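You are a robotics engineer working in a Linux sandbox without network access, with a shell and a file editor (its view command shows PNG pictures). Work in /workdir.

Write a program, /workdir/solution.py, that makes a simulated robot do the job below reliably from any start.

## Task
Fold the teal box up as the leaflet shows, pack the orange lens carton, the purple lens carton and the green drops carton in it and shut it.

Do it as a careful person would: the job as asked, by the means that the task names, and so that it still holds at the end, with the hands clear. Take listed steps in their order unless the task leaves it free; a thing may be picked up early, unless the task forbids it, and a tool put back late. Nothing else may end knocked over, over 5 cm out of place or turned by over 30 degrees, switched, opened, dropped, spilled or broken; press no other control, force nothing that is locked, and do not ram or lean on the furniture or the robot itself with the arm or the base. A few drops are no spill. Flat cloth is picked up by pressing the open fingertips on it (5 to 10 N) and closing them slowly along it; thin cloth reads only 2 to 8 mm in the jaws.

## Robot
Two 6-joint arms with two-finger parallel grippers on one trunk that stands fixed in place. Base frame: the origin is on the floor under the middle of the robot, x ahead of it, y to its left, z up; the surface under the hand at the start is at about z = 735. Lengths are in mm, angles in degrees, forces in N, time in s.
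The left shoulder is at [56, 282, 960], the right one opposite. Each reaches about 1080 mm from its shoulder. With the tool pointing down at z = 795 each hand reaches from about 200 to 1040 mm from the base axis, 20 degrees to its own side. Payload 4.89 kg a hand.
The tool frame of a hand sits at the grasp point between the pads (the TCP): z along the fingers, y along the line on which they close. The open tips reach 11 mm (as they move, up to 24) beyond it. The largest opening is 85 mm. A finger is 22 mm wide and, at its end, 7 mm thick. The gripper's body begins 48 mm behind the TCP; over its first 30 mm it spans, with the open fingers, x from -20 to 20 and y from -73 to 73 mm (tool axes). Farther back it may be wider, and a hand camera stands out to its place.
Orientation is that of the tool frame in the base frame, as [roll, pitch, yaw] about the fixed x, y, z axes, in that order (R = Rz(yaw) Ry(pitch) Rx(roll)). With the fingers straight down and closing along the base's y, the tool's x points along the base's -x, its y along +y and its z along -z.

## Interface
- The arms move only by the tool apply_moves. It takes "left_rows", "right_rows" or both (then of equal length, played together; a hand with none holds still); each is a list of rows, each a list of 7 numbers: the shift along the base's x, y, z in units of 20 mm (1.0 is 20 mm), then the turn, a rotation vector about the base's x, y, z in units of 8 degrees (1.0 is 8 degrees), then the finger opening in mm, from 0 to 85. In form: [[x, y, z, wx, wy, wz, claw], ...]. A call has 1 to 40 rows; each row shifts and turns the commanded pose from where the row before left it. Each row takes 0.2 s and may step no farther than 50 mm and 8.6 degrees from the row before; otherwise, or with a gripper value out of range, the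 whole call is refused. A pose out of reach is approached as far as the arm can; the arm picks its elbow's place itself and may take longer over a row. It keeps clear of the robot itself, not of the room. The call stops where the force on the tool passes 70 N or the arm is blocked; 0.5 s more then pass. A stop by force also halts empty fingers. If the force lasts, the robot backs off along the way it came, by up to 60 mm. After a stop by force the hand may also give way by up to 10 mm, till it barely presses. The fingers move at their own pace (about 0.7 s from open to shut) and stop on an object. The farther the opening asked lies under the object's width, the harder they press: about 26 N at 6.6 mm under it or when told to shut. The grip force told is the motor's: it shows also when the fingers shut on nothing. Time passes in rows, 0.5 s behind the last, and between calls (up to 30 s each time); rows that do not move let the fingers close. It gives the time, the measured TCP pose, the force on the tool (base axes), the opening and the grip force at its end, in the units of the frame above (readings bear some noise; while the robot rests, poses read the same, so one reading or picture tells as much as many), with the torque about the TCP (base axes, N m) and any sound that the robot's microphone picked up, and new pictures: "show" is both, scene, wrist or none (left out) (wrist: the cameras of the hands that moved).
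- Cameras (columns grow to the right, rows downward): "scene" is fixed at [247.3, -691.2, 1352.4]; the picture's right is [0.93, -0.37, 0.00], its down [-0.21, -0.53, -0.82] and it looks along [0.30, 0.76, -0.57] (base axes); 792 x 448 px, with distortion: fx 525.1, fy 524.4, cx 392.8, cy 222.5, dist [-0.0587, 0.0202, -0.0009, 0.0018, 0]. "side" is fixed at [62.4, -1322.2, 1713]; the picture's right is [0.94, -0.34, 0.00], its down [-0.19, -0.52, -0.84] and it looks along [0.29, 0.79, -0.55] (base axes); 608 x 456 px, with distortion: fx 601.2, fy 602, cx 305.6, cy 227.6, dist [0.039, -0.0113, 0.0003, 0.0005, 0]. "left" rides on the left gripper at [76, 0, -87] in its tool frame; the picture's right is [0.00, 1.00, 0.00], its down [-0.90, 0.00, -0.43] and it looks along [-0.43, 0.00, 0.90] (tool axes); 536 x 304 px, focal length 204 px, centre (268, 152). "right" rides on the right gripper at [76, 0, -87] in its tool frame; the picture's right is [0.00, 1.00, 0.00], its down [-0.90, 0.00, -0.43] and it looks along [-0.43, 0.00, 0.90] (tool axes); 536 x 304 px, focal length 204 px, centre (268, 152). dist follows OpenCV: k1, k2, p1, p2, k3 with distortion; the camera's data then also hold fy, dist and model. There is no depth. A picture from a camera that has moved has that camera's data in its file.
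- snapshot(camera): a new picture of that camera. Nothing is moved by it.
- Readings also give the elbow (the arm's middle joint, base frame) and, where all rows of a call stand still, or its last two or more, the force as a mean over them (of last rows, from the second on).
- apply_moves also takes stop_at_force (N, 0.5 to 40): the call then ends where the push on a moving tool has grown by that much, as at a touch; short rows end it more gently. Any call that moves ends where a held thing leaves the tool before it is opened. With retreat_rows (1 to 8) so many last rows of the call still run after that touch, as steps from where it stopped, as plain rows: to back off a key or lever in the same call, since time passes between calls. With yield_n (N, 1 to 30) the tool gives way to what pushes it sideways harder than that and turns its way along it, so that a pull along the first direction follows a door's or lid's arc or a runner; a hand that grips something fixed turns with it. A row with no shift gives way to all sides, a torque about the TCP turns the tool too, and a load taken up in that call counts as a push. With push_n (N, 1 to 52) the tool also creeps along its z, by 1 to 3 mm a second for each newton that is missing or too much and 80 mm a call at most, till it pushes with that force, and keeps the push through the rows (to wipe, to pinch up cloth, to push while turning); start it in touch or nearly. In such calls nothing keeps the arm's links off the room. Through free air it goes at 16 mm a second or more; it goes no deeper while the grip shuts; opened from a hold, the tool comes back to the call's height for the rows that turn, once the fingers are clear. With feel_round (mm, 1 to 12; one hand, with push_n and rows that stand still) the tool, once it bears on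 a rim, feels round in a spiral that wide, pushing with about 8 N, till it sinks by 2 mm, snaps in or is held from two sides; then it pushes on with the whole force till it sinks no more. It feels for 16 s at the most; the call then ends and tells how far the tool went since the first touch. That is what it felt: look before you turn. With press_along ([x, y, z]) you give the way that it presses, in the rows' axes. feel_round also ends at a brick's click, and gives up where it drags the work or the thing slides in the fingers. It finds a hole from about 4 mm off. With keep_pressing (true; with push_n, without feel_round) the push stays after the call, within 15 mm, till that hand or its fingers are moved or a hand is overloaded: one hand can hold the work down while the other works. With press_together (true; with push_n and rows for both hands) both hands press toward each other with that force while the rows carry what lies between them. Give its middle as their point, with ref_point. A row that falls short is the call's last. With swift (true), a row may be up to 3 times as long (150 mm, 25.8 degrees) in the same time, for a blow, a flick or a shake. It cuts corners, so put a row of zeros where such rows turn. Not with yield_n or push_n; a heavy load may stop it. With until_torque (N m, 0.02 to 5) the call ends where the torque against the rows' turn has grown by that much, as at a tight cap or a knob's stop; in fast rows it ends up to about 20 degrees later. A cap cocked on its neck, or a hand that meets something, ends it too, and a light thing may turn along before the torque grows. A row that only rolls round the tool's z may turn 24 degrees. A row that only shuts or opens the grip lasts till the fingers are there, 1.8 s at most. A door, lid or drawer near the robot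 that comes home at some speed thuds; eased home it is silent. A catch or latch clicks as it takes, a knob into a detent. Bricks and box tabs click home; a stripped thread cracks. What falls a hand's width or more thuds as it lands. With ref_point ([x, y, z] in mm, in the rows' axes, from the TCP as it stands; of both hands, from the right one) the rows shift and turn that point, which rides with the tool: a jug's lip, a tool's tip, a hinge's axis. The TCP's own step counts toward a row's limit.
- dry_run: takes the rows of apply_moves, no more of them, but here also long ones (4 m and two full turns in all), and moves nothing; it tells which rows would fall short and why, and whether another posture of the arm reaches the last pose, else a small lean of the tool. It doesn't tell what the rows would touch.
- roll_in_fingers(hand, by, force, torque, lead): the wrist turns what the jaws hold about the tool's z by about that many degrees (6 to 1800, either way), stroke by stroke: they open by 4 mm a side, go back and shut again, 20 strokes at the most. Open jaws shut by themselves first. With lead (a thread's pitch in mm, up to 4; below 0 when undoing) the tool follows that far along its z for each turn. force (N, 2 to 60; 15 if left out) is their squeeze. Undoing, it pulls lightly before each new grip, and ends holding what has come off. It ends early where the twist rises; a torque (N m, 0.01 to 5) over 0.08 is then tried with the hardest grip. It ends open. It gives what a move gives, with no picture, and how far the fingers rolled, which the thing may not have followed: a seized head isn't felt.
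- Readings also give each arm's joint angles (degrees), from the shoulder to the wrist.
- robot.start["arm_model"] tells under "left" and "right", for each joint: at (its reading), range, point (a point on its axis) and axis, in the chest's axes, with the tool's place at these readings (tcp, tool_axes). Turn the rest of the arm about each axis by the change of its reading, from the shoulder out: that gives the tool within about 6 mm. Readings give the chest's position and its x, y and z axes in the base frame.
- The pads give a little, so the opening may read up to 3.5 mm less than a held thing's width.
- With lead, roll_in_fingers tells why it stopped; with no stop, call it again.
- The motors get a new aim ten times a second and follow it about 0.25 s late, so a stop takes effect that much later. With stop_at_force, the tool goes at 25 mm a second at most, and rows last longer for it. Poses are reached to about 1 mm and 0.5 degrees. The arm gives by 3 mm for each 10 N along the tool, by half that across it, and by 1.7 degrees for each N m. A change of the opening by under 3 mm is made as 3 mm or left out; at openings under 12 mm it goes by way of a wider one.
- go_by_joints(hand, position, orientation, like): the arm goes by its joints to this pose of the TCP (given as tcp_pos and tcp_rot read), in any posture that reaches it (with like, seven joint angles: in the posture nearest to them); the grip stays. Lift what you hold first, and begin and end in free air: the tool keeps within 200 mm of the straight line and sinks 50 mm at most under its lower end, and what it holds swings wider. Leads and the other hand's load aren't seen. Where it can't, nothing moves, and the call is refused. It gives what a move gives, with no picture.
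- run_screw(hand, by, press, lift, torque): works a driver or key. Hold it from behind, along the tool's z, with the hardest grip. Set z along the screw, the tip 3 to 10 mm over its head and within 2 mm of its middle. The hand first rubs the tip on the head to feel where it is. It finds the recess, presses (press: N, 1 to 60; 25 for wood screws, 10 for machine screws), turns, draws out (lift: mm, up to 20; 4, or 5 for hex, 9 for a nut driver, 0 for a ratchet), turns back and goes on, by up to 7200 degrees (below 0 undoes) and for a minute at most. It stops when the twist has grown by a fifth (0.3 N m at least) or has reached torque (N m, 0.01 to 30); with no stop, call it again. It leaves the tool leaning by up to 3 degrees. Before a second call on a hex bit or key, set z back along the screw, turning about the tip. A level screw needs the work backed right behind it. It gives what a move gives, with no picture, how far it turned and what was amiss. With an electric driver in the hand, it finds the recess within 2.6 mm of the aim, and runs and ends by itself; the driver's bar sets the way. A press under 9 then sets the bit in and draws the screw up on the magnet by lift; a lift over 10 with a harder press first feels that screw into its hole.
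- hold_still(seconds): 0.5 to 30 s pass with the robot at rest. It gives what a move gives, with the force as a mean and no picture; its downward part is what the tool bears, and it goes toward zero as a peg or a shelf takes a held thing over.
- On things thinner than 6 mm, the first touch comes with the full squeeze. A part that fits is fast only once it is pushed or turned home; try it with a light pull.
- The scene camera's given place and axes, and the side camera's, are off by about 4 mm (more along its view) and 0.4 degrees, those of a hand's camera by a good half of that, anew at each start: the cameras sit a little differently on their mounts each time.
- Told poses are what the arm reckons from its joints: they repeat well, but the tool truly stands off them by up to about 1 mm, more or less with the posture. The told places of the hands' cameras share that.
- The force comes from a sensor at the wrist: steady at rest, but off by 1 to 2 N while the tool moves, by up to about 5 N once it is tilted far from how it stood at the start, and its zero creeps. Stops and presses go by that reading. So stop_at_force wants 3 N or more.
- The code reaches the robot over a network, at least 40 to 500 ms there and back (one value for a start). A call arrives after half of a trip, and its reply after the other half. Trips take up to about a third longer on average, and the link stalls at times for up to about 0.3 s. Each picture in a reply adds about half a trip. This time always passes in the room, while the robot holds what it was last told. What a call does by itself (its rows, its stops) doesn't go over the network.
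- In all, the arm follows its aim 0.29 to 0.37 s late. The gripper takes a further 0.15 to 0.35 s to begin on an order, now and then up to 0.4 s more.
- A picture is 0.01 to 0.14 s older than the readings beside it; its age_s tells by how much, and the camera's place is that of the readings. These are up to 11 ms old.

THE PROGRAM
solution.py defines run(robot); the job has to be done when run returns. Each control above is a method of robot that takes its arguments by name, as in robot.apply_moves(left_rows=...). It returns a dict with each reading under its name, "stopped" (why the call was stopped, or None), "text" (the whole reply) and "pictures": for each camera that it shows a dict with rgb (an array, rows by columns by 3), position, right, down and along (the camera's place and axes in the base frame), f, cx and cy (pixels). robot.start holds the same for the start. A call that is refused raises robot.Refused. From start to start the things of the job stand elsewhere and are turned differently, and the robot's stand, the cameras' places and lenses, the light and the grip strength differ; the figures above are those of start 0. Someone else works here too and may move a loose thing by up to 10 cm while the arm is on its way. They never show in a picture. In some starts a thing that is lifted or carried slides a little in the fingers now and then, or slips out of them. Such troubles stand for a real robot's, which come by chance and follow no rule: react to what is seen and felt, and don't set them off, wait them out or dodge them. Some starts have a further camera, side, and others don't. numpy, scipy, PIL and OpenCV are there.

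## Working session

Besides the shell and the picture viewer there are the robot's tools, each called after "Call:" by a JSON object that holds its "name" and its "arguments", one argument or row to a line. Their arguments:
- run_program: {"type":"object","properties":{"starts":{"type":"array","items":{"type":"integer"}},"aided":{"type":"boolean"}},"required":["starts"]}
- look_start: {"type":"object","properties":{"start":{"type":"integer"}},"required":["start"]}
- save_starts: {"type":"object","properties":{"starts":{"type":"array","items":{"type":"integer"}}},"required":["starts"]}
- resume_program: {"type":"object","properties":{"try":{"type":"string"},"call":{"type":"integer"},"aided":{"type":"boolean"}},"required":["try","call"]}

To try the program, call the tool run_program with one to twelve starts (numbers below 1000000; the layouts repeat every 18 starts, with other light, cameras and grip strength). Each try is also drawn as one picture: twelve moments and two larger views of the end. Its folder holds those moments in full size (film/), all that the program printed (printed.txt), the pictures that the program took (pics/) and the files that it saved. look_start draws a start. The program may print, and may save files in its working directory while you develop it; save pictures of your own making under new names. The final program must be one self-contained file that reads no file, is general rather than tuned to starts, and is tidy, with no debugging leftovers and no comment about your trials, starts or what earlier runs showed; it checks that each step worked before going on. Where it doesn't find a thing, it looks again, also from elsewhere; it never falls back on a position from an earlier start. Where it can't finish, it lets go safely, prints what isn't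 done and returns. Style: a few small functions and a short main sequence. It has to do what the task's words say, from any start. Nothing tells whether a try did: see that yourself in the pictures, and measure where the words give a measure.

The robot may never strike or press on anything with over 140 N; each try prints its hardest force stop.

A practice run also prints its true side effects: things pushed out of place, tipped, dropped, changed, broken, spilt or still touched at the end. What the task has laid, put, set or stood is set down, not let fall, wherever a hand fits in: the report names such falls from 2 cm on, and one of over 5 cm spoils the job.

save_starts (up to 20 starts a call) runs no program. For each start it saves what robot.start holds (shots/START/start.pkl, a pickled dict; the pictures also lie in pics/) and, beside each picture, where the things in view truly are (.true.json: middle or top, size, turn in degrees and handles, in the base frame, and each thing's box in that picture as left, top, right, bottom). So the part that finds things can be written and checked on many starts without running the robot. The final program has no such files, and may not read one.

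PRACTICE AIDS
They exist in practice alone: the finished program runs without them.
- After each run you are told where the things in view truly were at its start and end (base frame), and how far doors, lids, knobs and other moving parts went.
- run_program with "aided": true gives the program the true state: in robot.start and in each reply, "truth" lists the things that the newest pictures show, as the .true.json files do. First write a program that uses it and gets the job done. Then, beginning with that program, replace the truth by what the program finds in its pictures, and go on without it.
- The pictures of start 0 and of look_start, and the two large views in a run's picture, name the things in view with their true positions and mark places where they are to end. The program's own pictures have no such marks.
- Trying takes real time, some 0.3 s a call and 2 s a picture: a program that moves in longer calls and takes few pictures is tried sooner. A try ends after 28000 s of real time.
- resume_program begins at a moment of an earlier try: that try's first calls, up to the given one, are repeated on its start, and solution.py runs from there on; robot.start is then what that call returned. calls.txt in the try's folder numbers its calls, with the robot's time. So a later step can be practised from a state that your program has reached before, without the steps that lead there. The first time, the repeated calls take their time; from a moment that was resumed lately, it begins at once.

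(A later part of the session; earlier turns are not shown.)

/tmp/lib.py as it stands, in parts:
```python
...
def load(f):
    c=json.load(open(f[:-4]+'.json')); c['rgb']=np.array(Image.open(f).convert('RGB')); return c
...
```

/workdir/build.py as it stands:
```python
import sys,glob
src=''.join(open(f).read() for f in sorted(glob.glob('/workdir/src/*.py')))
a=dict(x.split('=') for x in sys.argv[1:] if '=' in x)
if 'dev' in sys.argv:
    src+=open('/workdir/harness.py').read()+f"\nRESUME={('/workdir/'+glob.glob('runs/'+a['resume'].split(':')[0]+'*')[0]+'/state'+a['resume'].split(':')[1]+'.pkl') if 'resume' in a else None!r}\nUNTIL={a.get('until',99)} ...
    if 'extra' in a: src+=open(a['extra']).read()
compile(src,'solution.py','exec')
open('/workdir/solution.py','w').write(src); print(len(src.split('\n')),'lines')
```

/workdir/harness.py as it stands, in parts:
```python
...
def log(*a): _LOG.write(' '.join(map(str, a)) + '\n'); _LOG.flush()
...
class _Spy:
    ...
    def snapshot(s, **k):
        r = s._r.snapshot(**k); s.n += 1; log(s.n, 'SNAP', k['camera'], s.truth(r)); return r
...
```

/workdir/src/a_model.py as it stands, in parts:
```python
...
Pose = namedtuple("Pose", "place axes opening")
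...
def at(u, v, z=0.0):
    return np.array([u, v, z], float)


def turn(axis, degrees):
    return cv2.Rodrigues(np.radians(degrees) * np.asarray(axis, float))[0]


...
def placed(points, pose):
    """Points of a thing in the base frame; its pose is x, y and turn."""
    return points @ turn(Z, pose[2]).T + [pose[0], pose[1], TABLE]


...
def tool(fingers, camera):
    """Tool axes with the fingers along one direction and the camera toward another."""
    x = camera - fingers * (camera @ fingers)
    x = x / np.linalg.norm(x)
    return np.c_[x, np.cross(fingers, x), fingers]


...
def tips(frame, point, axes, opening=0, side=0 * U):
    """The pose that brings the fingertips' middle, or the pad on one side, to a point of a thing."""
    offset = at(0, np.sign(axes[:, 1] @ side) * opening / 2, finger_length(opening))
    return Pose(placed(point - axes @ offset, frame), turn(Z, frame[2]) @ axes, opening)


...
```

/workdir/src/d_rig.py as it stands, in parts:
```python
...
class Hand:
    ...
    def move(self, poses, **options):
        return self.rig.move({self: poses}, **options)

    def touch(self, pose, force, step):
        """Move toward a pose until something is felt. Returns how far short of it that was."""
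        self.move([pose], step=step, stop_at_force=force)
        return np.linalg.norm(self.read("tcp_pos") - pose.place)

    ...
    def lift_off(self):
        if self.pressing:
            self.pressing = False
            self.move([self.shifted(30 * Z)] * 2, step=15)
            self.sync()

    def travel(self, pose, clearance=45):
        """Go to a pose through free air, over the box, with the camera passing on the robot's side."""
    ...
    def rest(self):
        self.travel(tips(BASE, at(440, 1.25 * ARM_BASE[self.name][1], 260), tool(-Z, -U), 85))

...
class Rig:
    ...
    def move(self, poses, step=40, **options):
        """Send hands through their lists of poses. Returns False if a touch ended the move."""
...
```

```bash
cd /workdir; for d in runs/0[234]*; do [ -f $d/log.txt ] && echo "$d $(grep -o 'WT=[0-9]*' $d/log.txt | uniq | tr '\n' ' ' | sed 's/WT=//g' | cut -c1-150)"; done | grep "[0-9] [0-9]"; tail -25 runs/044_start15/printed.txt | cut -c1-200; grep -n "click" runs/044_start*/log.txt | cut -c1-220
```

```text
runs/022_start2 15  
runs/023_start2 21 6 12 27 43 20 24 18 22 
runs/024_start2 0 
runs/025_start2 0 2 
runs/026_start2 0 12 34 72 90 96 87 80 54 
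runs/027_start2 97 96 87 76 71 76 
runs/028_start2 81 91 
runs/029_start2 91 
runs/030_start2 91 
runs/031_start2 91 
runs/032_start2 91 
runs/037_start2 2 7 32 
runs/038_start2 14 25 65 55 56 55 58 59 55 54 58 59 60 33 
runs/039_start2 14 63 53 58 60 61 62 77 80 
runs/041_start2 8 93 92 
runs/042_start2 8 
runs/043_start2 2 82 
runs/044_start1 4 38 82 81 
runs/044_start15 82 81 
runs/044_start17 4 80 79 78 
Could not shut the lid: the lid did not stay shut
Could not shut the lid: the lid did not stay shut
Could not shut the lid: the lid did not stay shut
Could not shut the lid: the box was not felt where it had been seen
Could not shut the lid: the lid did not stay shut
Not done: shut the lid
runs/044_start1/log.txt:297:258 t745 press<lock_front:870 l[ 50.6 -78.   59.6] F[-4.1  1.4 30.5] g0.0/18 e5.2  heard: click, click
runs/044_start15/log.txt:210:179 t514 lock_front:872 r[-19.4 -78.1  77.8] F[-0.2 -0.   0.2] g23.9 e0.5  heard: click, click
runs/044_start17/log.txt:210:179 t513 lock_front:872 l[ 19.5 -77.9  79.3] F[-0.4  0.1 -0.1] g23.5 e1.7  heard: click, click
```

```bash
cd /workdir; python3 - <<'E'
import json,glob
f=sorted(glob.glob('shots/0/pics/*scene*.true.json')+glob.glob('shots/0/*scene*.true.json'))
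print(f)
T=json.load(open(f[0]))
for t in (T if isinstance(T,list) else T.get('things',T)):
    print({k:v for k,v in t.items() if k not in('box',)})
E
```

```text
['shots/0/pics/000_scene.true.json']
{'name': 'teal box', 'centre': [433.0, 165.0, 736.0], 'size': [153.0, 163.0, 3.0], 'yaw': -35.0, 'tilt': 0, 'foot_top_z': [735.0, 738.0]}
{'name': 'orange lens carton', 'centre': [409.0, -90.0, 744.0], 'size': [92.0, 44.0, 19.0], 'yaw': 121.0, 'tilt': 0, 'foot_top_z': [735.0, 754.0]}
{'name': 'teal box inside', 'top': [434.0, 166.0, 738.0], 'size': [126.0, 126.0], 'yaw': -35.0}
{'name': 'purple lens carton', 'centre': [400.0, -223.0, 744.0], 'size': [92.0, 44.0, 19.0], 'yaw': -96.0, 'tilt': 0, 'foot_top_z': [735.0, 754.0]}
{'name': 'green drops carton', 'centre': [565.0, -49.0, 744.0], 'size': [84.0, 36.0, 18.0], 'yaw': 175.0, 'tilt': 0, 'foot_top_z': [735.0, 753.0]}
{'name': 'teal box lid', 'centre': [552.0, 339.0, 736.0], 'moves': 'turns', 'axis': [0.82, -0.57, 0.0], 'pivot': [509.0, 275.0, 736.0], 'now': 0.0, 'shut_open': [90.0, 0.0]}
{'name': 'teal box back wall', 'centre': [494.0, 254.0, 736.0], 'moves': 'turns', 'axis': [0.82, -0.57, 0.0], 'pivot': [479.0, 232.0, 736.0], 'now': -0.0, 'shut_open': [90.0, 0.0]}
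{'name': 'teal box right lid wing', 'centre': [630.0, 289.0, 736.0], 'handles': [[651.0, 290.0, 736.0]], 'moves': 'turns', 'axis': [-0.57, -0.82, 0.0], 'pivot': [612.0, 298.0, 736.0], 'now': 0.0, 'shut_open': [90.0, 0.0]}
{'name': 'teal box right back ear', 'centre': [578.0, 195.0, 736.0], 'handles': [[588.0, 216.0, 736.0]], 'moves': 'turns', 'axis': [0.82, -0.57, 0.0], 'pivot': [562.0, 170.0, 736.0], 'now': 0.0, 'shut_open': [90.0, 0.0]}
{'name': 'teal box left lid wing', 'centre': [478.0, 394.0, 736.0], 'handles': [[472.0, 413.0, 736.0]], 'moves': 'turns', 'axis': [0.57, 0.82, 0.0], 'pivot': [493.0, 379.0, 736.0], 'now': 0.0, 'shut_open': [90.0, 0.0]}
{'name': 'teal box lid flap', 'centre': [608.0, 419.0, 736.0], 'handles': [[617.0, 432.0, 736.0]], 'moves': 'turns', 'axis': [0.82, -0.57, 0.0], 'pivot': [596.0, 401.0, 736.0], 'now': 0.0, 'shut_open': [90.0, 0.0]}
{'name': 'teal box left back ear', 'centre': [409.0, 312.0, 736.0], 'handles': [[430.0, 324.0, 736.0]], 'moves': 'turns', 'axis': [0.82, -0.57, 0.0], 'pivot': [391.0, 288.0, 736.0], 'now': 0.0, 'shut_open': [90.0, 0.0]}
{'name': 'teal box right side', 'centre': [518.0, 106.0, 736.0], 'moves': 'turns', 'axis': [-0.57, -0.82, 0.0], 'pivot': [496.0, 121.0, 736.0], 'now': -0.0, 'shut_open': [90.0, 0.0]}
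{'name': 'teal box left side', 'centre': [348.0, 223.0, 736.0], 'moves': 'turns', 'axis': [0.57, 0.82, 0.0], 'pivot': [370.0, 208.0, 736.0], 'now': -0.0, 'shut_open': [90.0, 0.0]}
{'name': 'box leaflet', 'centre': [831.0, 111.0, 868.0], 'size': [420.0, 193.0, 265.0], 'yaw': -73.0, 'tilt': 0, 'foot_top_z': [735.0, 1000.0]}
{'name': 'teal box front wall', 'centre': [371.0, 75.0, 736.0], 'moves': 'turns', 'axis': [-0.82, 0.57, 0.0], 'pivot': [386.0, 97.0, 736.0], 'now': -0.0, 'shut_open': [90.0, 0.0]}
```

```bash
cd /workdir; grep -n "click" -B4 -A3 runs/041_start2/log.txt | cut -c1-200; echo; grep -n "click" -B4 -A2 runs/044_start15/log.txt | cut -c1-200; echo; grep -h "WT=" runs/028_start2/log.txt -B1 | head -20 | cut -c1-200
```

```text
29-233 t587 roll_front:851 r[-19.9 -78.3   6.4] F[-1.3  2.9  2.6] g11.2/4 e1.1 
30-234 t588 lift_off<lock_front:861 l[-2.5 47.8 21.9] F[ 1.2 -1.  -0.9] g0.0/26 e14.3 
31-235 t591 lock_front:862 l[ 49.7 -76.6  76.1] F[ 2.7 -0.6 -1. ] g0.0/26 e0.6 
32-236 t592 touch<lock_front:863 l[ 50.1 -76.8  63.4] F[ 2.5 -0.3 -0.8] g0.0/26 e13.5 TOUCH
33:237 t594 press<lock_front:864 l[ 50.2 -77.   60.8] F[3.  0.4 1.7] g0.0/26 e2.9 LEFT heard: click, click
34-238 t595 press<lock_front:864 l[ 50.4 -77.3  60.3] F[-2.2  1.6 21.4] g0.0/26 e3.4 
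35-239 t599 lock_front:865 r[-19.7 -79.   76.5] F[0.3 0.9 0.3] g24.0 e1.6 
36-240 t600 lift_off<lock_front:866 l[ 50.4 -77.   76.7] F[ 2.3 -0.3 -1.4] g0.0/26 e16.6 

206-175 t502 lift_off<lock_front:867 l[-0.9 50.5 21.8] F[ 0.7  1.  -1.6] g0.0/34 e14.4 
207-176 t505 lock_front:868 l[ 49.6 -77.7  76. ] F[ 0.6  1.4 -0.6] g0.0/34 e0.8 
208-177 t506 touch<lock_front:869 l[ 49.8 -78.1  64.5] F[ 0.5 -0.4  0.9] g0.0/34 e14.4 TOUCH
209-178 t508 press<lock_front:870 l[ 50.6 -78.2  60.8] F[-4.9  2.3 26.3] g0.0/34 e4.1 
210:179 t514 lock_front:872 r[-19.4 -78.1  77.8] F[-0.2 -0.   0.2] g23.9 e0.5  heard: click, click
211-180 t515 lift_off<lock_front:873 l[ 49.8 -77.3  76.8] F[ 0.6  1.1 -1.2] g0.0/34 e17.6 
212-181 t518 travel<lock_front:873 l[ -0.4 129.3 130. ] F[ 0.   0.7 -0.7] g0.0/34 e0.8 

6  l [ -0.3 260.2 150.3] F[ 0.   0.3 -0.6] g0.0 e0.4 | r [  0.  -78.5  56.9] F[-0.6 -1.4  5.6] g0.0 e5.1  heard: click, click
     ([473.0, 71.0, 736.0], 1.0, 0) FW=90 IW=98 LFE=90 LS=89 RFE=90 RS=89 WT=81
7  l [ -0.4 260.3 150.3] F[ 0.   0.5 -0.5] g0.0 e0.5 | r [ -0.1 -77.8  56.7] F[-2.1 -1.  11.9] g0.0 e5.4 
     ([473.0, 71.0, 736.0], 1.0, 0) FW=90 IW=98 LFE=91 LS=89 RFE=91 RS=89 WT=81
8  l [ -0.6 260.3 150.5] F[-0.2  0.9 -0.7] g0.0 e0.7 | r [ -0.  -77.5  55.5] F[-5.9 -0.7 24.9] g0.0 e6.6 
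     ([473.0, 71.0, 736.0], 1.0, 0) FW=90 IW=88 LFE=90 LS=89 RFE=90 RS=89 WT=91
--
10  l [ -0.1 260.3 150.2] F[ 0.2 -0.4 -0.1] g0.0 e0.4 | r [ 40.3 -69.9  71.9] F[0.1 0.2 0.4] g85.2 e0.4 
     ([473.0, 71.0, 736.0], 1.0, 0) FW=90 IW=88 LFE=90 LS=89 RFE=90 RS=89 WT=91
```

```bash
cd /workdir; cat ed.py; cat /tmp/lib.py | head -40; cat > /tmp/x_drag.py <<'E'
def _exp(rig):
    def truth():
        r = rig.robot._r.snapshot(camera='scene'); rig.robot.n += 1
        b = [t for t in r['truth'] if t['name'] == 'teal box']
        return np.array([*b[0]['centre'][:2], b[0]['yaw']]) if b else None
    points = {rig.front: at(0, -50, 2.6), rig.back: at(0, 235, 2.6)}
    for hand in points: hand.rest()
    for k, (opening, pre, step) in enumerate([(0, 1.5, 8), (60, 1.5, 8), (60, 1.5, 20), (60, 1.5, 3), (60, 4, 8), (0, 1.5, 20)]):
        start = rig.box
        way = np.array([0, -130., 10]) * (1 if k % 2 == 0 else -1)
        for hand, point in points.items():
            axes = turn(Z, -start[2]) @ tool(-Z, -U)
            hand.travel(rig.tips(at(*point[:2], 30), axes, opening))
            hand.touch(rig.tips(point - 6 * Z, axes, opening), 4, 5)
            hand.pressing = True
        shares = np.r_[0, 0, np.linspace(0, 1, 2 + int(np.linalg.norm(way * [1, 1, 4]) / step))]
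        try:
            rig.move({hand: [Pose(hand.aim.place + placed(point - pre * Z, start + share * way) - placed(point, start), turn(Z, share * way[2]) @ hand.aim.axes, opening) for share in shares]
                  for hand, point in points.items()})
        except Failed as e: log('FAILED', e)
        for hand in points: hand.lift_off()
        for hand in points: hand.rest()
        t = truth(); log('EXP', opening, pre, step, 'way', way, 'got', t - start if t is not None else None)
        rig.box = t if t is not None else start + way
    raise SystemError
drag = _exp
E
python3 build.py dev until=1 extra=/tmp/x_drag.py
```

```text
def sub(f,a,b,n=1):
    f='/workdir/src/'+f.replace('.py','')+'.py'; s=open(f).read(); assert s.count(a)==n,(f,a,s.count(a)); open(f,'w').write(s.replace(a,b))
def fn(f,name,new):
    "replace a top-level function"
    import re
    f='/workdir/src/'+f.replace('.py','')+'.py'; s=open(f).read(); a=s.index('def '+name+'(')
    m=re.search(r'\n\n\n(?=\S)',s[a:]); b=a+m.start()+1 if m else len(s)
    open(f,'w').write(s[:a]+new.strip('\n')+'\n'+s[b:])
import pickle,time,glob,json,sys
from PIL import Image
exec(''.join(open(f).read() for f in sorted(glob.glob('/workdir/src/*.py'))))
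np.set_printoptions(suppress=True,precision=1,linewidth=200)
def load(f):
    c=json.load(open(f[:-4]+'.json')); c['rgb']=np.array(Image.open(f).convert('RGB')); return c
def grid(ims,cols,k=1,out='v/a.png'):
    ims=list(ims)+[ims[0]*0]*(-len(ims)%cols)
    im=np.vstack([np.hstack(ims[i:i+cols]) for i in range(0,len(ims),cols)])
    cv2.imwrite(out,cv2.resize(im,None,fx=k,fy=k,interpolation=cv2.INTER_AREA if k<1 else cv2.INTER_LINEAR)[...,::-1])
1136 lines
```

Call:
{"name": "run_program", "arguments": {
  "starts": [2,7,4],
  "aided": true
}}

```text
start 2: the program ran to its end; ended at 282 s after 114 calls; force stops 1, the hardest at 70 N; side effects: none; picture: runs/045_start2/film.png
truly, at the start (base frame, mm): teal box middle [452.0, 145.0, 736.0], turned 1.0 degrees; orange lens carton middle [559.0, -322.0, 744.0], turned 42.0 degrees; teal box inside top [452.0, 146.0, 738.0], turned 1.0 degrees; purple lens carton middle [389.0, -286.0, 744.0], turned -69.0 degrees; green drops carton middle [567.0, -116.0, 744.0], turned -111.0 degrees; teal box right side middle [556.0, 146.0, 736.0], turned to -0.0 degrees (shut 90.0, open 0.0); teal box right back ear middle [554.0, 253.0, 736.0], turned to 0.0 degrees (shut 90.0, open 0.0); teal box back wall middle [451.0, 253.0, 736.0], turned to -0.0 degrees (shut 90.0, open 0.0); teal box right front ear middle [557.0, 38.0, 736.0], turned to -0.0 degrees (shut 90.0, open 0.0); teal box right lid wing middle [543.0, 360.0, 736.0], turned to 0.0 degrees (shut 90.0, open 0.0); box leaflet middle [813.0, 43.0, 868.0], turned -85.0 degrees; teal box front wall middle [454.0, 36.0, 736.0], turned to -0.0 degrees (shut 90.0, open 0.0); teal box lid middle [450.0, 356.0, 736.0], turned to 0.0 degrees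 (shut 90.0, open 0.0); teal box wall top middle [454.0, 6.0, 736.0], turned to -0.0 degrees (shut 90.0, open 0.0); teal box left side middle [349.0, 144.0, 736.0], turned to -0.0 degrees (shut 90.0, open 0.0); teal box left back ear middle [348.0, 251.0, 736.0], turned to 0.0 degrees (shut 90.0, open 0.0)
truly, at the end (base frame, mm): teal box middle [454.0, 78.0, 736.0], turned 7.0 degrees; orange lens carton middle [550.0, -392.0, 744.0], turned 90.0 degrees; teal box inside top [454.0, 80.0, 738.0], turned 7.0 degrees; purple lens carton middle [400.0, -397.0, 744.0], turned 90.0 degrees; green drops carton middle [735.0, -270.0, 744.0], turned -90.0 degrees; teal box lid flap middle [414.0, 385.0, 737.0], turned to 0.7 degrees (shut 90.0, open 0.0); teal box right lid wing middle [518.0, 303.0, 737.0], turned to 0.7 degrees (shut 90.0, open 0.0); teal box lid middle [427.0, 287.0, 736.0], turned to -0.0 degrees (shut 90.0, open 0.0); teal box left lid wing middle [335.0, 279.0, 737.0], turned to 0.5 degrees (shut 90.0, open 0.0); teal box back wall middle [440.0, 185.0, 736.0], turned to -0.0 degrees (shut 90.0, open 0.0); teal box right back ear middle [542.0, 198.0, 737.0], turned to 0.4 degrees (shut 90.0, open 0.0)
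truly, parts that move: teal box right side turns from 90 (shut) to 0 (open) degrees: -0 at the start, -0 to 0.3 on the way, 0.3 at the end; teal box right back ear turns from 90 (shut) to 0 (open) degrees: 0 at the start, 0 to 0.4 on the way, 0.4 at the end; teal box back wall turns from 90 (shut) to 0 (open) degrees: -0 at the start, -0.1 to -0 on the way, -0 at the end; teal box right front ear turns from 90 (shut) to 0 (open) degrees: -0 at the start, -0 to 0.1 on the way, 0 at the end; teal box right lid wing turns from 90 (shut) to 0 (open) degrees: 0 at the start, 0 to 0.7 on the way, 0.7 at the end; teal box front wall turns from 90 (shut) to 0 (open) degrees: -0 at the start, -0 to -0 on the way, 0 at the end; teal box lid turns from 90 (shut) to 0 (open) degrees: 0 at the start, 0 to 0 on the way, -0 at the end; teal box wall top turns from 90 (shut) to 0 (open) degrees: -0 at the start, -0.1 to 0.2 on the way, 0.2 at the end
EXCEPTION ^^^
  File "solution.py", line 702, in arrange
    drag(rig)
    ~~~~^^^^^
  File "solution.py", line 1134, in _exp
    raise SystemError
SystemError

start 7: the program ran to its end; ended at 301 s after 114 calls; force stops 0; side effects: none; picture: runs/045_start7/film.png
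truly, at the start (base frame, mm): teal box middle [463.0, 311.0, 736.0], turned -36.0 degrees; orange lens carton middle [362.0, -137.0, 744.0], turned 171.0 degrees; teal box inside top [464.0, 312.0, 738.0], turned -36.0 degrees; purple lens carton middle [380.0, -44.0, 744.0], turned -19.0 degrees; green drops carton middle [532.0, -165.0, 744.0], turned -131.0 degrees; teal box right back ear middle [609.0, 338.0, 736.0], turned to 0.0 degrees (shut 90.0, open 0.0); teal box back wall middle [526.0, 399.0, 736.0], turned to -0.0 degrees (shut 90.0, open 0.0); teal box right lid wing middle [663.0, 432.0, 736.0], turned to 0.0 degrees (shut 90.0, open 0.0); teal box right side middle [547.0, 251.0, 736.0], turned to -0.0 degrees (shut 90.0, open 0.0); teal box lid middle [586.0, 483.0, 736.0], turned to 0.0 degrees (shut 90.0, open 0.0); teal box left back ear middle [442.0, 458.0, 736.0], turned to 0.0 degrees (shut 90.0, open 0.0); teal box left lid wing middle [513.0, 539.0, 736.0], turned to 0.0 degrees (shut 90.0, open 0.0); teal box left side middle [379.0, 371.0, 736.0], turned to -0.0 degrees (shut 90.0, open 0.0); teal box right front ear middle [484.0, 164.0, 736.0], turned to -0.0 degrees (shut 90.0, open 0.0); teal box lid flap middle [643.0, 563.0, 736.0], turned to 0.0 degrees (shut 90.0, open 0.0); box leaflet middle [829.0, 178.0, 868.0], turned -78.0 degrees
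truly, at the end (base frame, mm): teal box middle [466.0, 302.0, 737.0], turned -35.0 degrees; orange lens carton middle [395.0, -396.0, 744.0], turned -90.0 degrees; teal box inside top [467.0, 304.0, 738.0], turned -35.0 degrees; purple lens carton middle [515.0, -394.0, 744.0], turned 90.0 degrees; green drops carton middle [735.0, -130.0, 744.0], turned -89.0 degrees; teal box left lid wing middle [512.0, 531.0, 737.0], turned to 0.5 degrees (shut 90.0, open 0.0); teal box left back ear middle [442.0, 449.0, 737.0], turned to 0.1 degrees (shut 90.0, open 0.0); teal box lid middle [586.0, 476.0, 736.0], turned to 0.0 degrees (shut 90.0, open 0.0); teal box back wall middle [527.0, 391.0, 737.0], turned to -0.0 degrees (shut 90.0, open 0.0); teal box left side middle [381.0, 361.0, 737.0], turned to 0.2 degrees (shut 90.0, open 0.0); teal box lid flap middle [642.0, 557.0, 737.0], turned to 0.3 degrees (shut 90.0, open 0.0); teal box right lid wing middle [664.0, 426.0, 737.0], turned to 0.4 degrees (shut 90.0, open 0.0); teal box right back ear middle [612.0, 332.0, 737.0], turned to 0.3 degrees (shut 90.0, open 0.0); teal box left front ear middle [320.0, 273.0, 737.0], turned to 0.1 degrees (shut 90.0, open 0.0); teal box right side middle [551.0, 244.0, 737.0], turned to 0.3 degrees (shut 90.0, open 0.0); teal box front wall middle [404.0, 213.0, 737.0], turned to 0.0 degrees (shut 90.0, open 0.0)
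truly, parts that move: teal box right back ear turns from 90 (shut) to 0 (open) degrees: 0 at the start, 0 to 0.3 on the way, 0.3 at the end; teal box back wall turns from 90 (shut) to 0 (open) degrees: -0 at the start, -0.1 to -0 on the way, -0 at the end; teal box right lid wing turns from 90 (shut) to 0 (open) degrees: 0 at the start, 0 to 0.4 on the way, 0.4 at the end; teal box right side turns from 90 (shut) to 0 (open) degrees: -0 at the start, -0 to 0.3 on the way, 0.3 at the end; teal box lid turns from 90 (shut) to 0 (open) degrees: 0 at the start, 0 to 0.1 on the way, 0 at the end; teal box left back ear turns from 90 (shut) to 0 (open) degrees: 0 at the start, 0 to 0.1 on the way, 0.1 at the end; teal box left lid wing turns from 90 (shut) to 0 (open) degrees: 0 at the start, 0 to 0.5 on the way, 0.5 at the end; teal box left side turns from 90 (shut) to 0 (open) degrees: -0 at the start, -0 to 0.2 on the way, 0.2 at the end
EXCEPTION ^^^
  File "solution.py", line 702, in arrange
    drag(rig)
    ~~~~^^^^^
  File "solution.py", line 1134, in _exp
    raise SystemError
SystemError

start 4: the program ran to its end; ended at 304 s after 114 calls; force stops 1, the hardest at 70 N; side effects: none; picture: runs/045_start4/film.png
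truly, at the start (base frame, mm): teal box middle [470.0, 240.0, 736.0], turned 13.0 degrees; orange lens carton middle [420.0, -185.0, 744.0], turned -81.0 degrees; teal box inside top [470.0, 242.0, 738.0], turned 13.0 degrees; purple lens carton middle [516.0, -77.0, 744.0], turned 136.0 degrees; green drops carton middle [313.0, -8.0, 744.0], turned -5.0 degrees; teal box right back ear middle [546.0, 368.0, 736.0], turned to 0.0 degrees (shut 90.0, open 0.0); teal box right lid wing middle [510.0, 470.0, 736.0], turned to 0.0 degrees (shut 90.0, open 0.0); teal box back wall middle [445.0, 345.0, 736.0], turned to -0.0 degrees (shut 90.0, open 0.0); teal box lid middle [421.0, 445.0, 736.0], turned to 0.0 degrees (shut 90.0, open 0.0); teal box inner wall middle [510.0, 77.0, 736.0], turned to -0.0 degrees (shut 90.0, open 0.0); teal box right side middle [571.0, 264.0, 736.0], turned to -0.0 degrees (shut 90.0, open 0.0); box leaflet middle [758.0, 276.0, 868.0], turned -80.0 degrees; teal box wall top middle [503.0, 106.0, 736.0], turned to -0.0 degrees (shut 90.0, open 0.0); teal box left back ear middle [345.0, 320.0, 736.0], turned to 0.0 degrees (shut 90.0, open 0.0); teal box left lid wing middle [331.0, 427.0, 736.0], turned to 0.0 degrees (shut 90.0, open 0.0); teal box lid flap middle [398.0, 541.0, 736.0], turned to 0.0 degrees (shut 90.0, open 0.0)
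truly, at the end (base frame, mm): teal box middle [473.0, 174.0, 736.0], turned 24.0 degrees; orange lens carton middle [715.0, -173.0, 744.0], turned 90.0 degrees; teal box inside top [472.0, 176.0, 738.0], turned 24.0 degrees; purple lens carton middle [715.0, -292.0, 744.0], turned -90.0 degrees; green drops carton middle [715.0, -53.0, 744.0], turned 90.0 degrees; teal box lid flap middle [348.0, 457.0, 737.0], turned to 0.5 degrees (shut 90.0, open 0.0); teal box right lid wing middle [471.0, 408.0, 737.0], turned to 0.5 degrees (shut 90.0, open 0.0); teal box lid middle [388.0, 368.0, 736.0], turned to -0.0 degrees (shut 90.0, open 0.0); teal box right back ear middle [524.0, 314.0, 737.0], turned to 0.2 degrees (shut 90.0, open 0.0); teal box left lid wing middle [302.0, 333.0, 737.0], turned to 0.4 degrees (shut 90.0, open 0.0); teal box back wall middle [429.0, 273.0, 736.0], turned to -0.0 degrees (shut 90.0, open 0.0); teal box left back ear middle [335.0, 231.0, 737.0], turned to 0.2 degrees (shut 90.0, open 0.0); teal box right side middle [567.0, 216.0, 737.0], turned to 0.2 degrees (shut 90.0, open 0.0); box leaflet middle [758.0, 276.0, 868.0], turned -80.0 degrees
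truly, parts that move: teal box right back ear turns from 90 (shut) to 0 (open) degrees: 0 at the start, 0 to 0.2 on the way, 0.2 at the end; teal box right lid wing turns from 90 (shut) to 0 (open) degrees: 0 at the start, 0 to 0.5 on the way, 0.5 at the end; teal box back wall turns from 90 (shut) to 0 (open) degrees: -0 at the start, -0 to -0 on the way, -0 at the end; teal box lid turns from 90 (shut) to 0 (open) degrees: 0 at the start, 0 to 0 on the way, -0 at the end; teal box inner wall turns from 90 (shut) to 0 (open) degrees: -0 at the start, -0 to 0.1 on the way, 0.1 at the end; teal box right side turns from 90 (shut) to 0 (open) degrees: -0 at the start, -0 to 0.2 on the way, 0.2 at the end; teal box wall top turns from 90 (shut) to 0 (open) degrees: -0 at the start, -0 to 0.2 on the way, 0.2 at the end; teal box left back ear turns from 90 (shut) to 0 (open) degrees: 0 at the start, 0 to 0.2 on the way, 0.2 at the end
EXCEPTION ^^^
  File "solution.py", line 702, in arrange
    drag(rig)
    ~~~~^^^^^
  File "solution.py", line 1134, in _exp
    raise SystemError
SystemError
```

```bash
cd /workdir; for s in 2 7 4; do echo "# $s"; grep "EXP\|FAILED\| _exp:1[0-9]* l.*|" runs/045_start$s/log.txt | sed -E 's/[lr]\[[^]]*\] //g' | cut -c1-170; done
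```

```text
# 2
57 t133 _exp:1127 F[0.1 4.8 6. ] g0.0/25 e1.7 | F[-0.4  1.7  6.6] g0.0/25 e1.3 
EXP 0 1.5 8 way [   0. -130.   10.] got [  4.5 -90.4   7.4]
67 t160 _exp:1127 F[-0.9 -1.8  5.5] g60.9 e1.5 | F[-0.  -1.5  3.5] g60.4 e1.5 
EXP 60 1.5 8 way [ -0. 130. -10.] got [ 1. 72. -7.]
77 t185 _exp:1127 F[1.  2.9 3.7] g60.9 e1.4 | F[0.2 1.  3.7] g60.9 e1.6 
EXP 60 1.5 20 way [   0. -130.   10.] got [ -3. -59.   6.]
87 t216 _exp:1127 F[-0.5 -4.   6.7] g61.2 e1.5 | F[ 0.3 -0.6  3.6] g60.4 e1.7 
88 t219 _exp:1127 F[-0.3 -1.   4.7] g60.4 e1.6 | F[ 0.2 -1.2  4.3] g60.4 e1.5 
EXP 60 1.5 3 way [ -0. 130. -10.] got [ 0. 76. -7.]
98 t246 _exp:1127 F[1.1 5.2 9.9] g62.1/4 e3.0 | F[1.1 2.8 8.7] g61.2 e3.6 
EXP 60 4 8 way [   0. -130.   10.] got [ -1. -83.   8.]
109 t271 _exp:1127 F[-0.3 -0.8  0.8] g0.0/25 e96.7 | F[-0.5  0.2  0.2] g0.0/21 e91.1 stopped in row 7 (left hand): the force on the tool passed its limit at 70 N (the rea
FAILED stopped in row 7 (left hand): the force on the tool passed its limit at 70 N (the readings are from after the stop); the commanded pose is now the measured one
EXP 0 1.5 20 way [ -0. 130. -10.] got [ 2. 20. -1.]
# 7
57 t139 _exp:1127 F[-1.   2.2  6.7] g0.0/21 e1.4 | F[-1.5  2.3  5.5] g0.0/21 e1.5 
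EXP 0 1.5 8 way [   0. -130.   10.] got [ -2.4 -82.4   4.3]
67 t168 _exp:1127 F[ 1.2 -2.4  3.8] g60.8 e1.7 | F[ 1.5 -0.   2.9] g60.5 e1.6 
EXP 60 1.5 8 way [ -0. 130. -10.] got [ 1. 61. -5.]
77 t196 _exp:1127 F[-0.8  2.8  5.4] g60.8 e1.2 | F[-0.6  1.   2.5] g60.5 e1.5 
EXP 60 1.5 20 way [   0. -130.   10.] got [ -8. -56.   4.]
87 t229 _exp:1127 F[ 0.6 -3.3  6. ] g61.1 e1.4 | F[ 1.1 -0.   2.3] g60.5 e2.3 
88 t232 _exp:1127 F[ 0.8 -2.4  5.2] g60.8 e1.3 | F[ 2.  -0.4  2.5] g60.5 e2.6 
EXP 60 1.5 3 way [ -0. 130. -10.] got [ 3. 73. -5.]
98 t262 _exp:1127 F[-0.7  5.7  9.8] g61.4/3 e3.9 | F[-1.8  1.4  7.2] g60.8 e3.6 
EXP 60 4 8 way [   0. -130.   10.] got [ -2. -81.   7.]
109 t289 _exp:1127 F[ 0.8 -2.8  5.5] g0.0/21 e1.5 | F[ 1.6 -2.6  8.2] g0.0/21 e1.4 
EXP 0 1.5 20 way [ -0. 130. -10.] got [12. 76. -5.]
# 4
57 t147 _exp:1127 F[1.5 2.9 7.4] g0.0/17 e1.1 | F[-0.9  1.1  3.9] g0.0/17 e1.9 
EXP 0 1.5 8 way [   0. -130.   10.] got [  2.5 -90.1   7.9]
67 t175 _exp:1127 F[-1.5 -2.8  6.5] g60.7 e1.2 | F[-0.4 -0.9  3. ] g60.5 e1.7 
EXP 60 1.5 8 way [ -0. 130. -10.] got [-1. 63. -6.]
77 t202 _exp:1127 F[0.9 2.6 6.5] g60.7 e1.5 | F[ 0.3 -0.2  1.2] g60.1 e1.5 
EXP 60 1.5 20 way [   0. -130.   10.] got [  0. -68.   8.]
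87 t234 _exp:1127 F[-1.8 -2.2  6.9] g60.7 e1.3 | F[ 0.  -2.3  3.8] g60.5 e2.3 
88 t237 _exp:1127 F[-1.8 -2.   6.8] g60.7 e1.3 | F[-1.  -2.2  3.6] g60.5 e2.5 
EXP 60 1.5 3 way [ -0. 130. -10.] got [-1. 72. -7.]
98 t266 _exp:1127 F[ 2.3  3.9 10.3] g61.6/3 e3.2 | F[-1.3  1.6  8.2] g61.2 e3.7 
EXP 60 4 8 way [   0. -130.   10.] got [ -2. -77.   8.]
109 t292 _exp:1127 F[-0.2 -0.5  1.3] g0.0/17 e67.6 | F[ 0.1 -0.6  1.8] g0.0/17 e57.5 stopped in row 9 (left hand): the force on the tool passed its limit at 70 N (the rea
FAILED stopped in row 9 (left hand): the force on the tool passed its limit at 70 N (the readings are from after the stop); the commanded pose is now the measured one
EXP 0 1.5 20 way [ -0. 130. -10.] got [ 2. 32.  0.]
```

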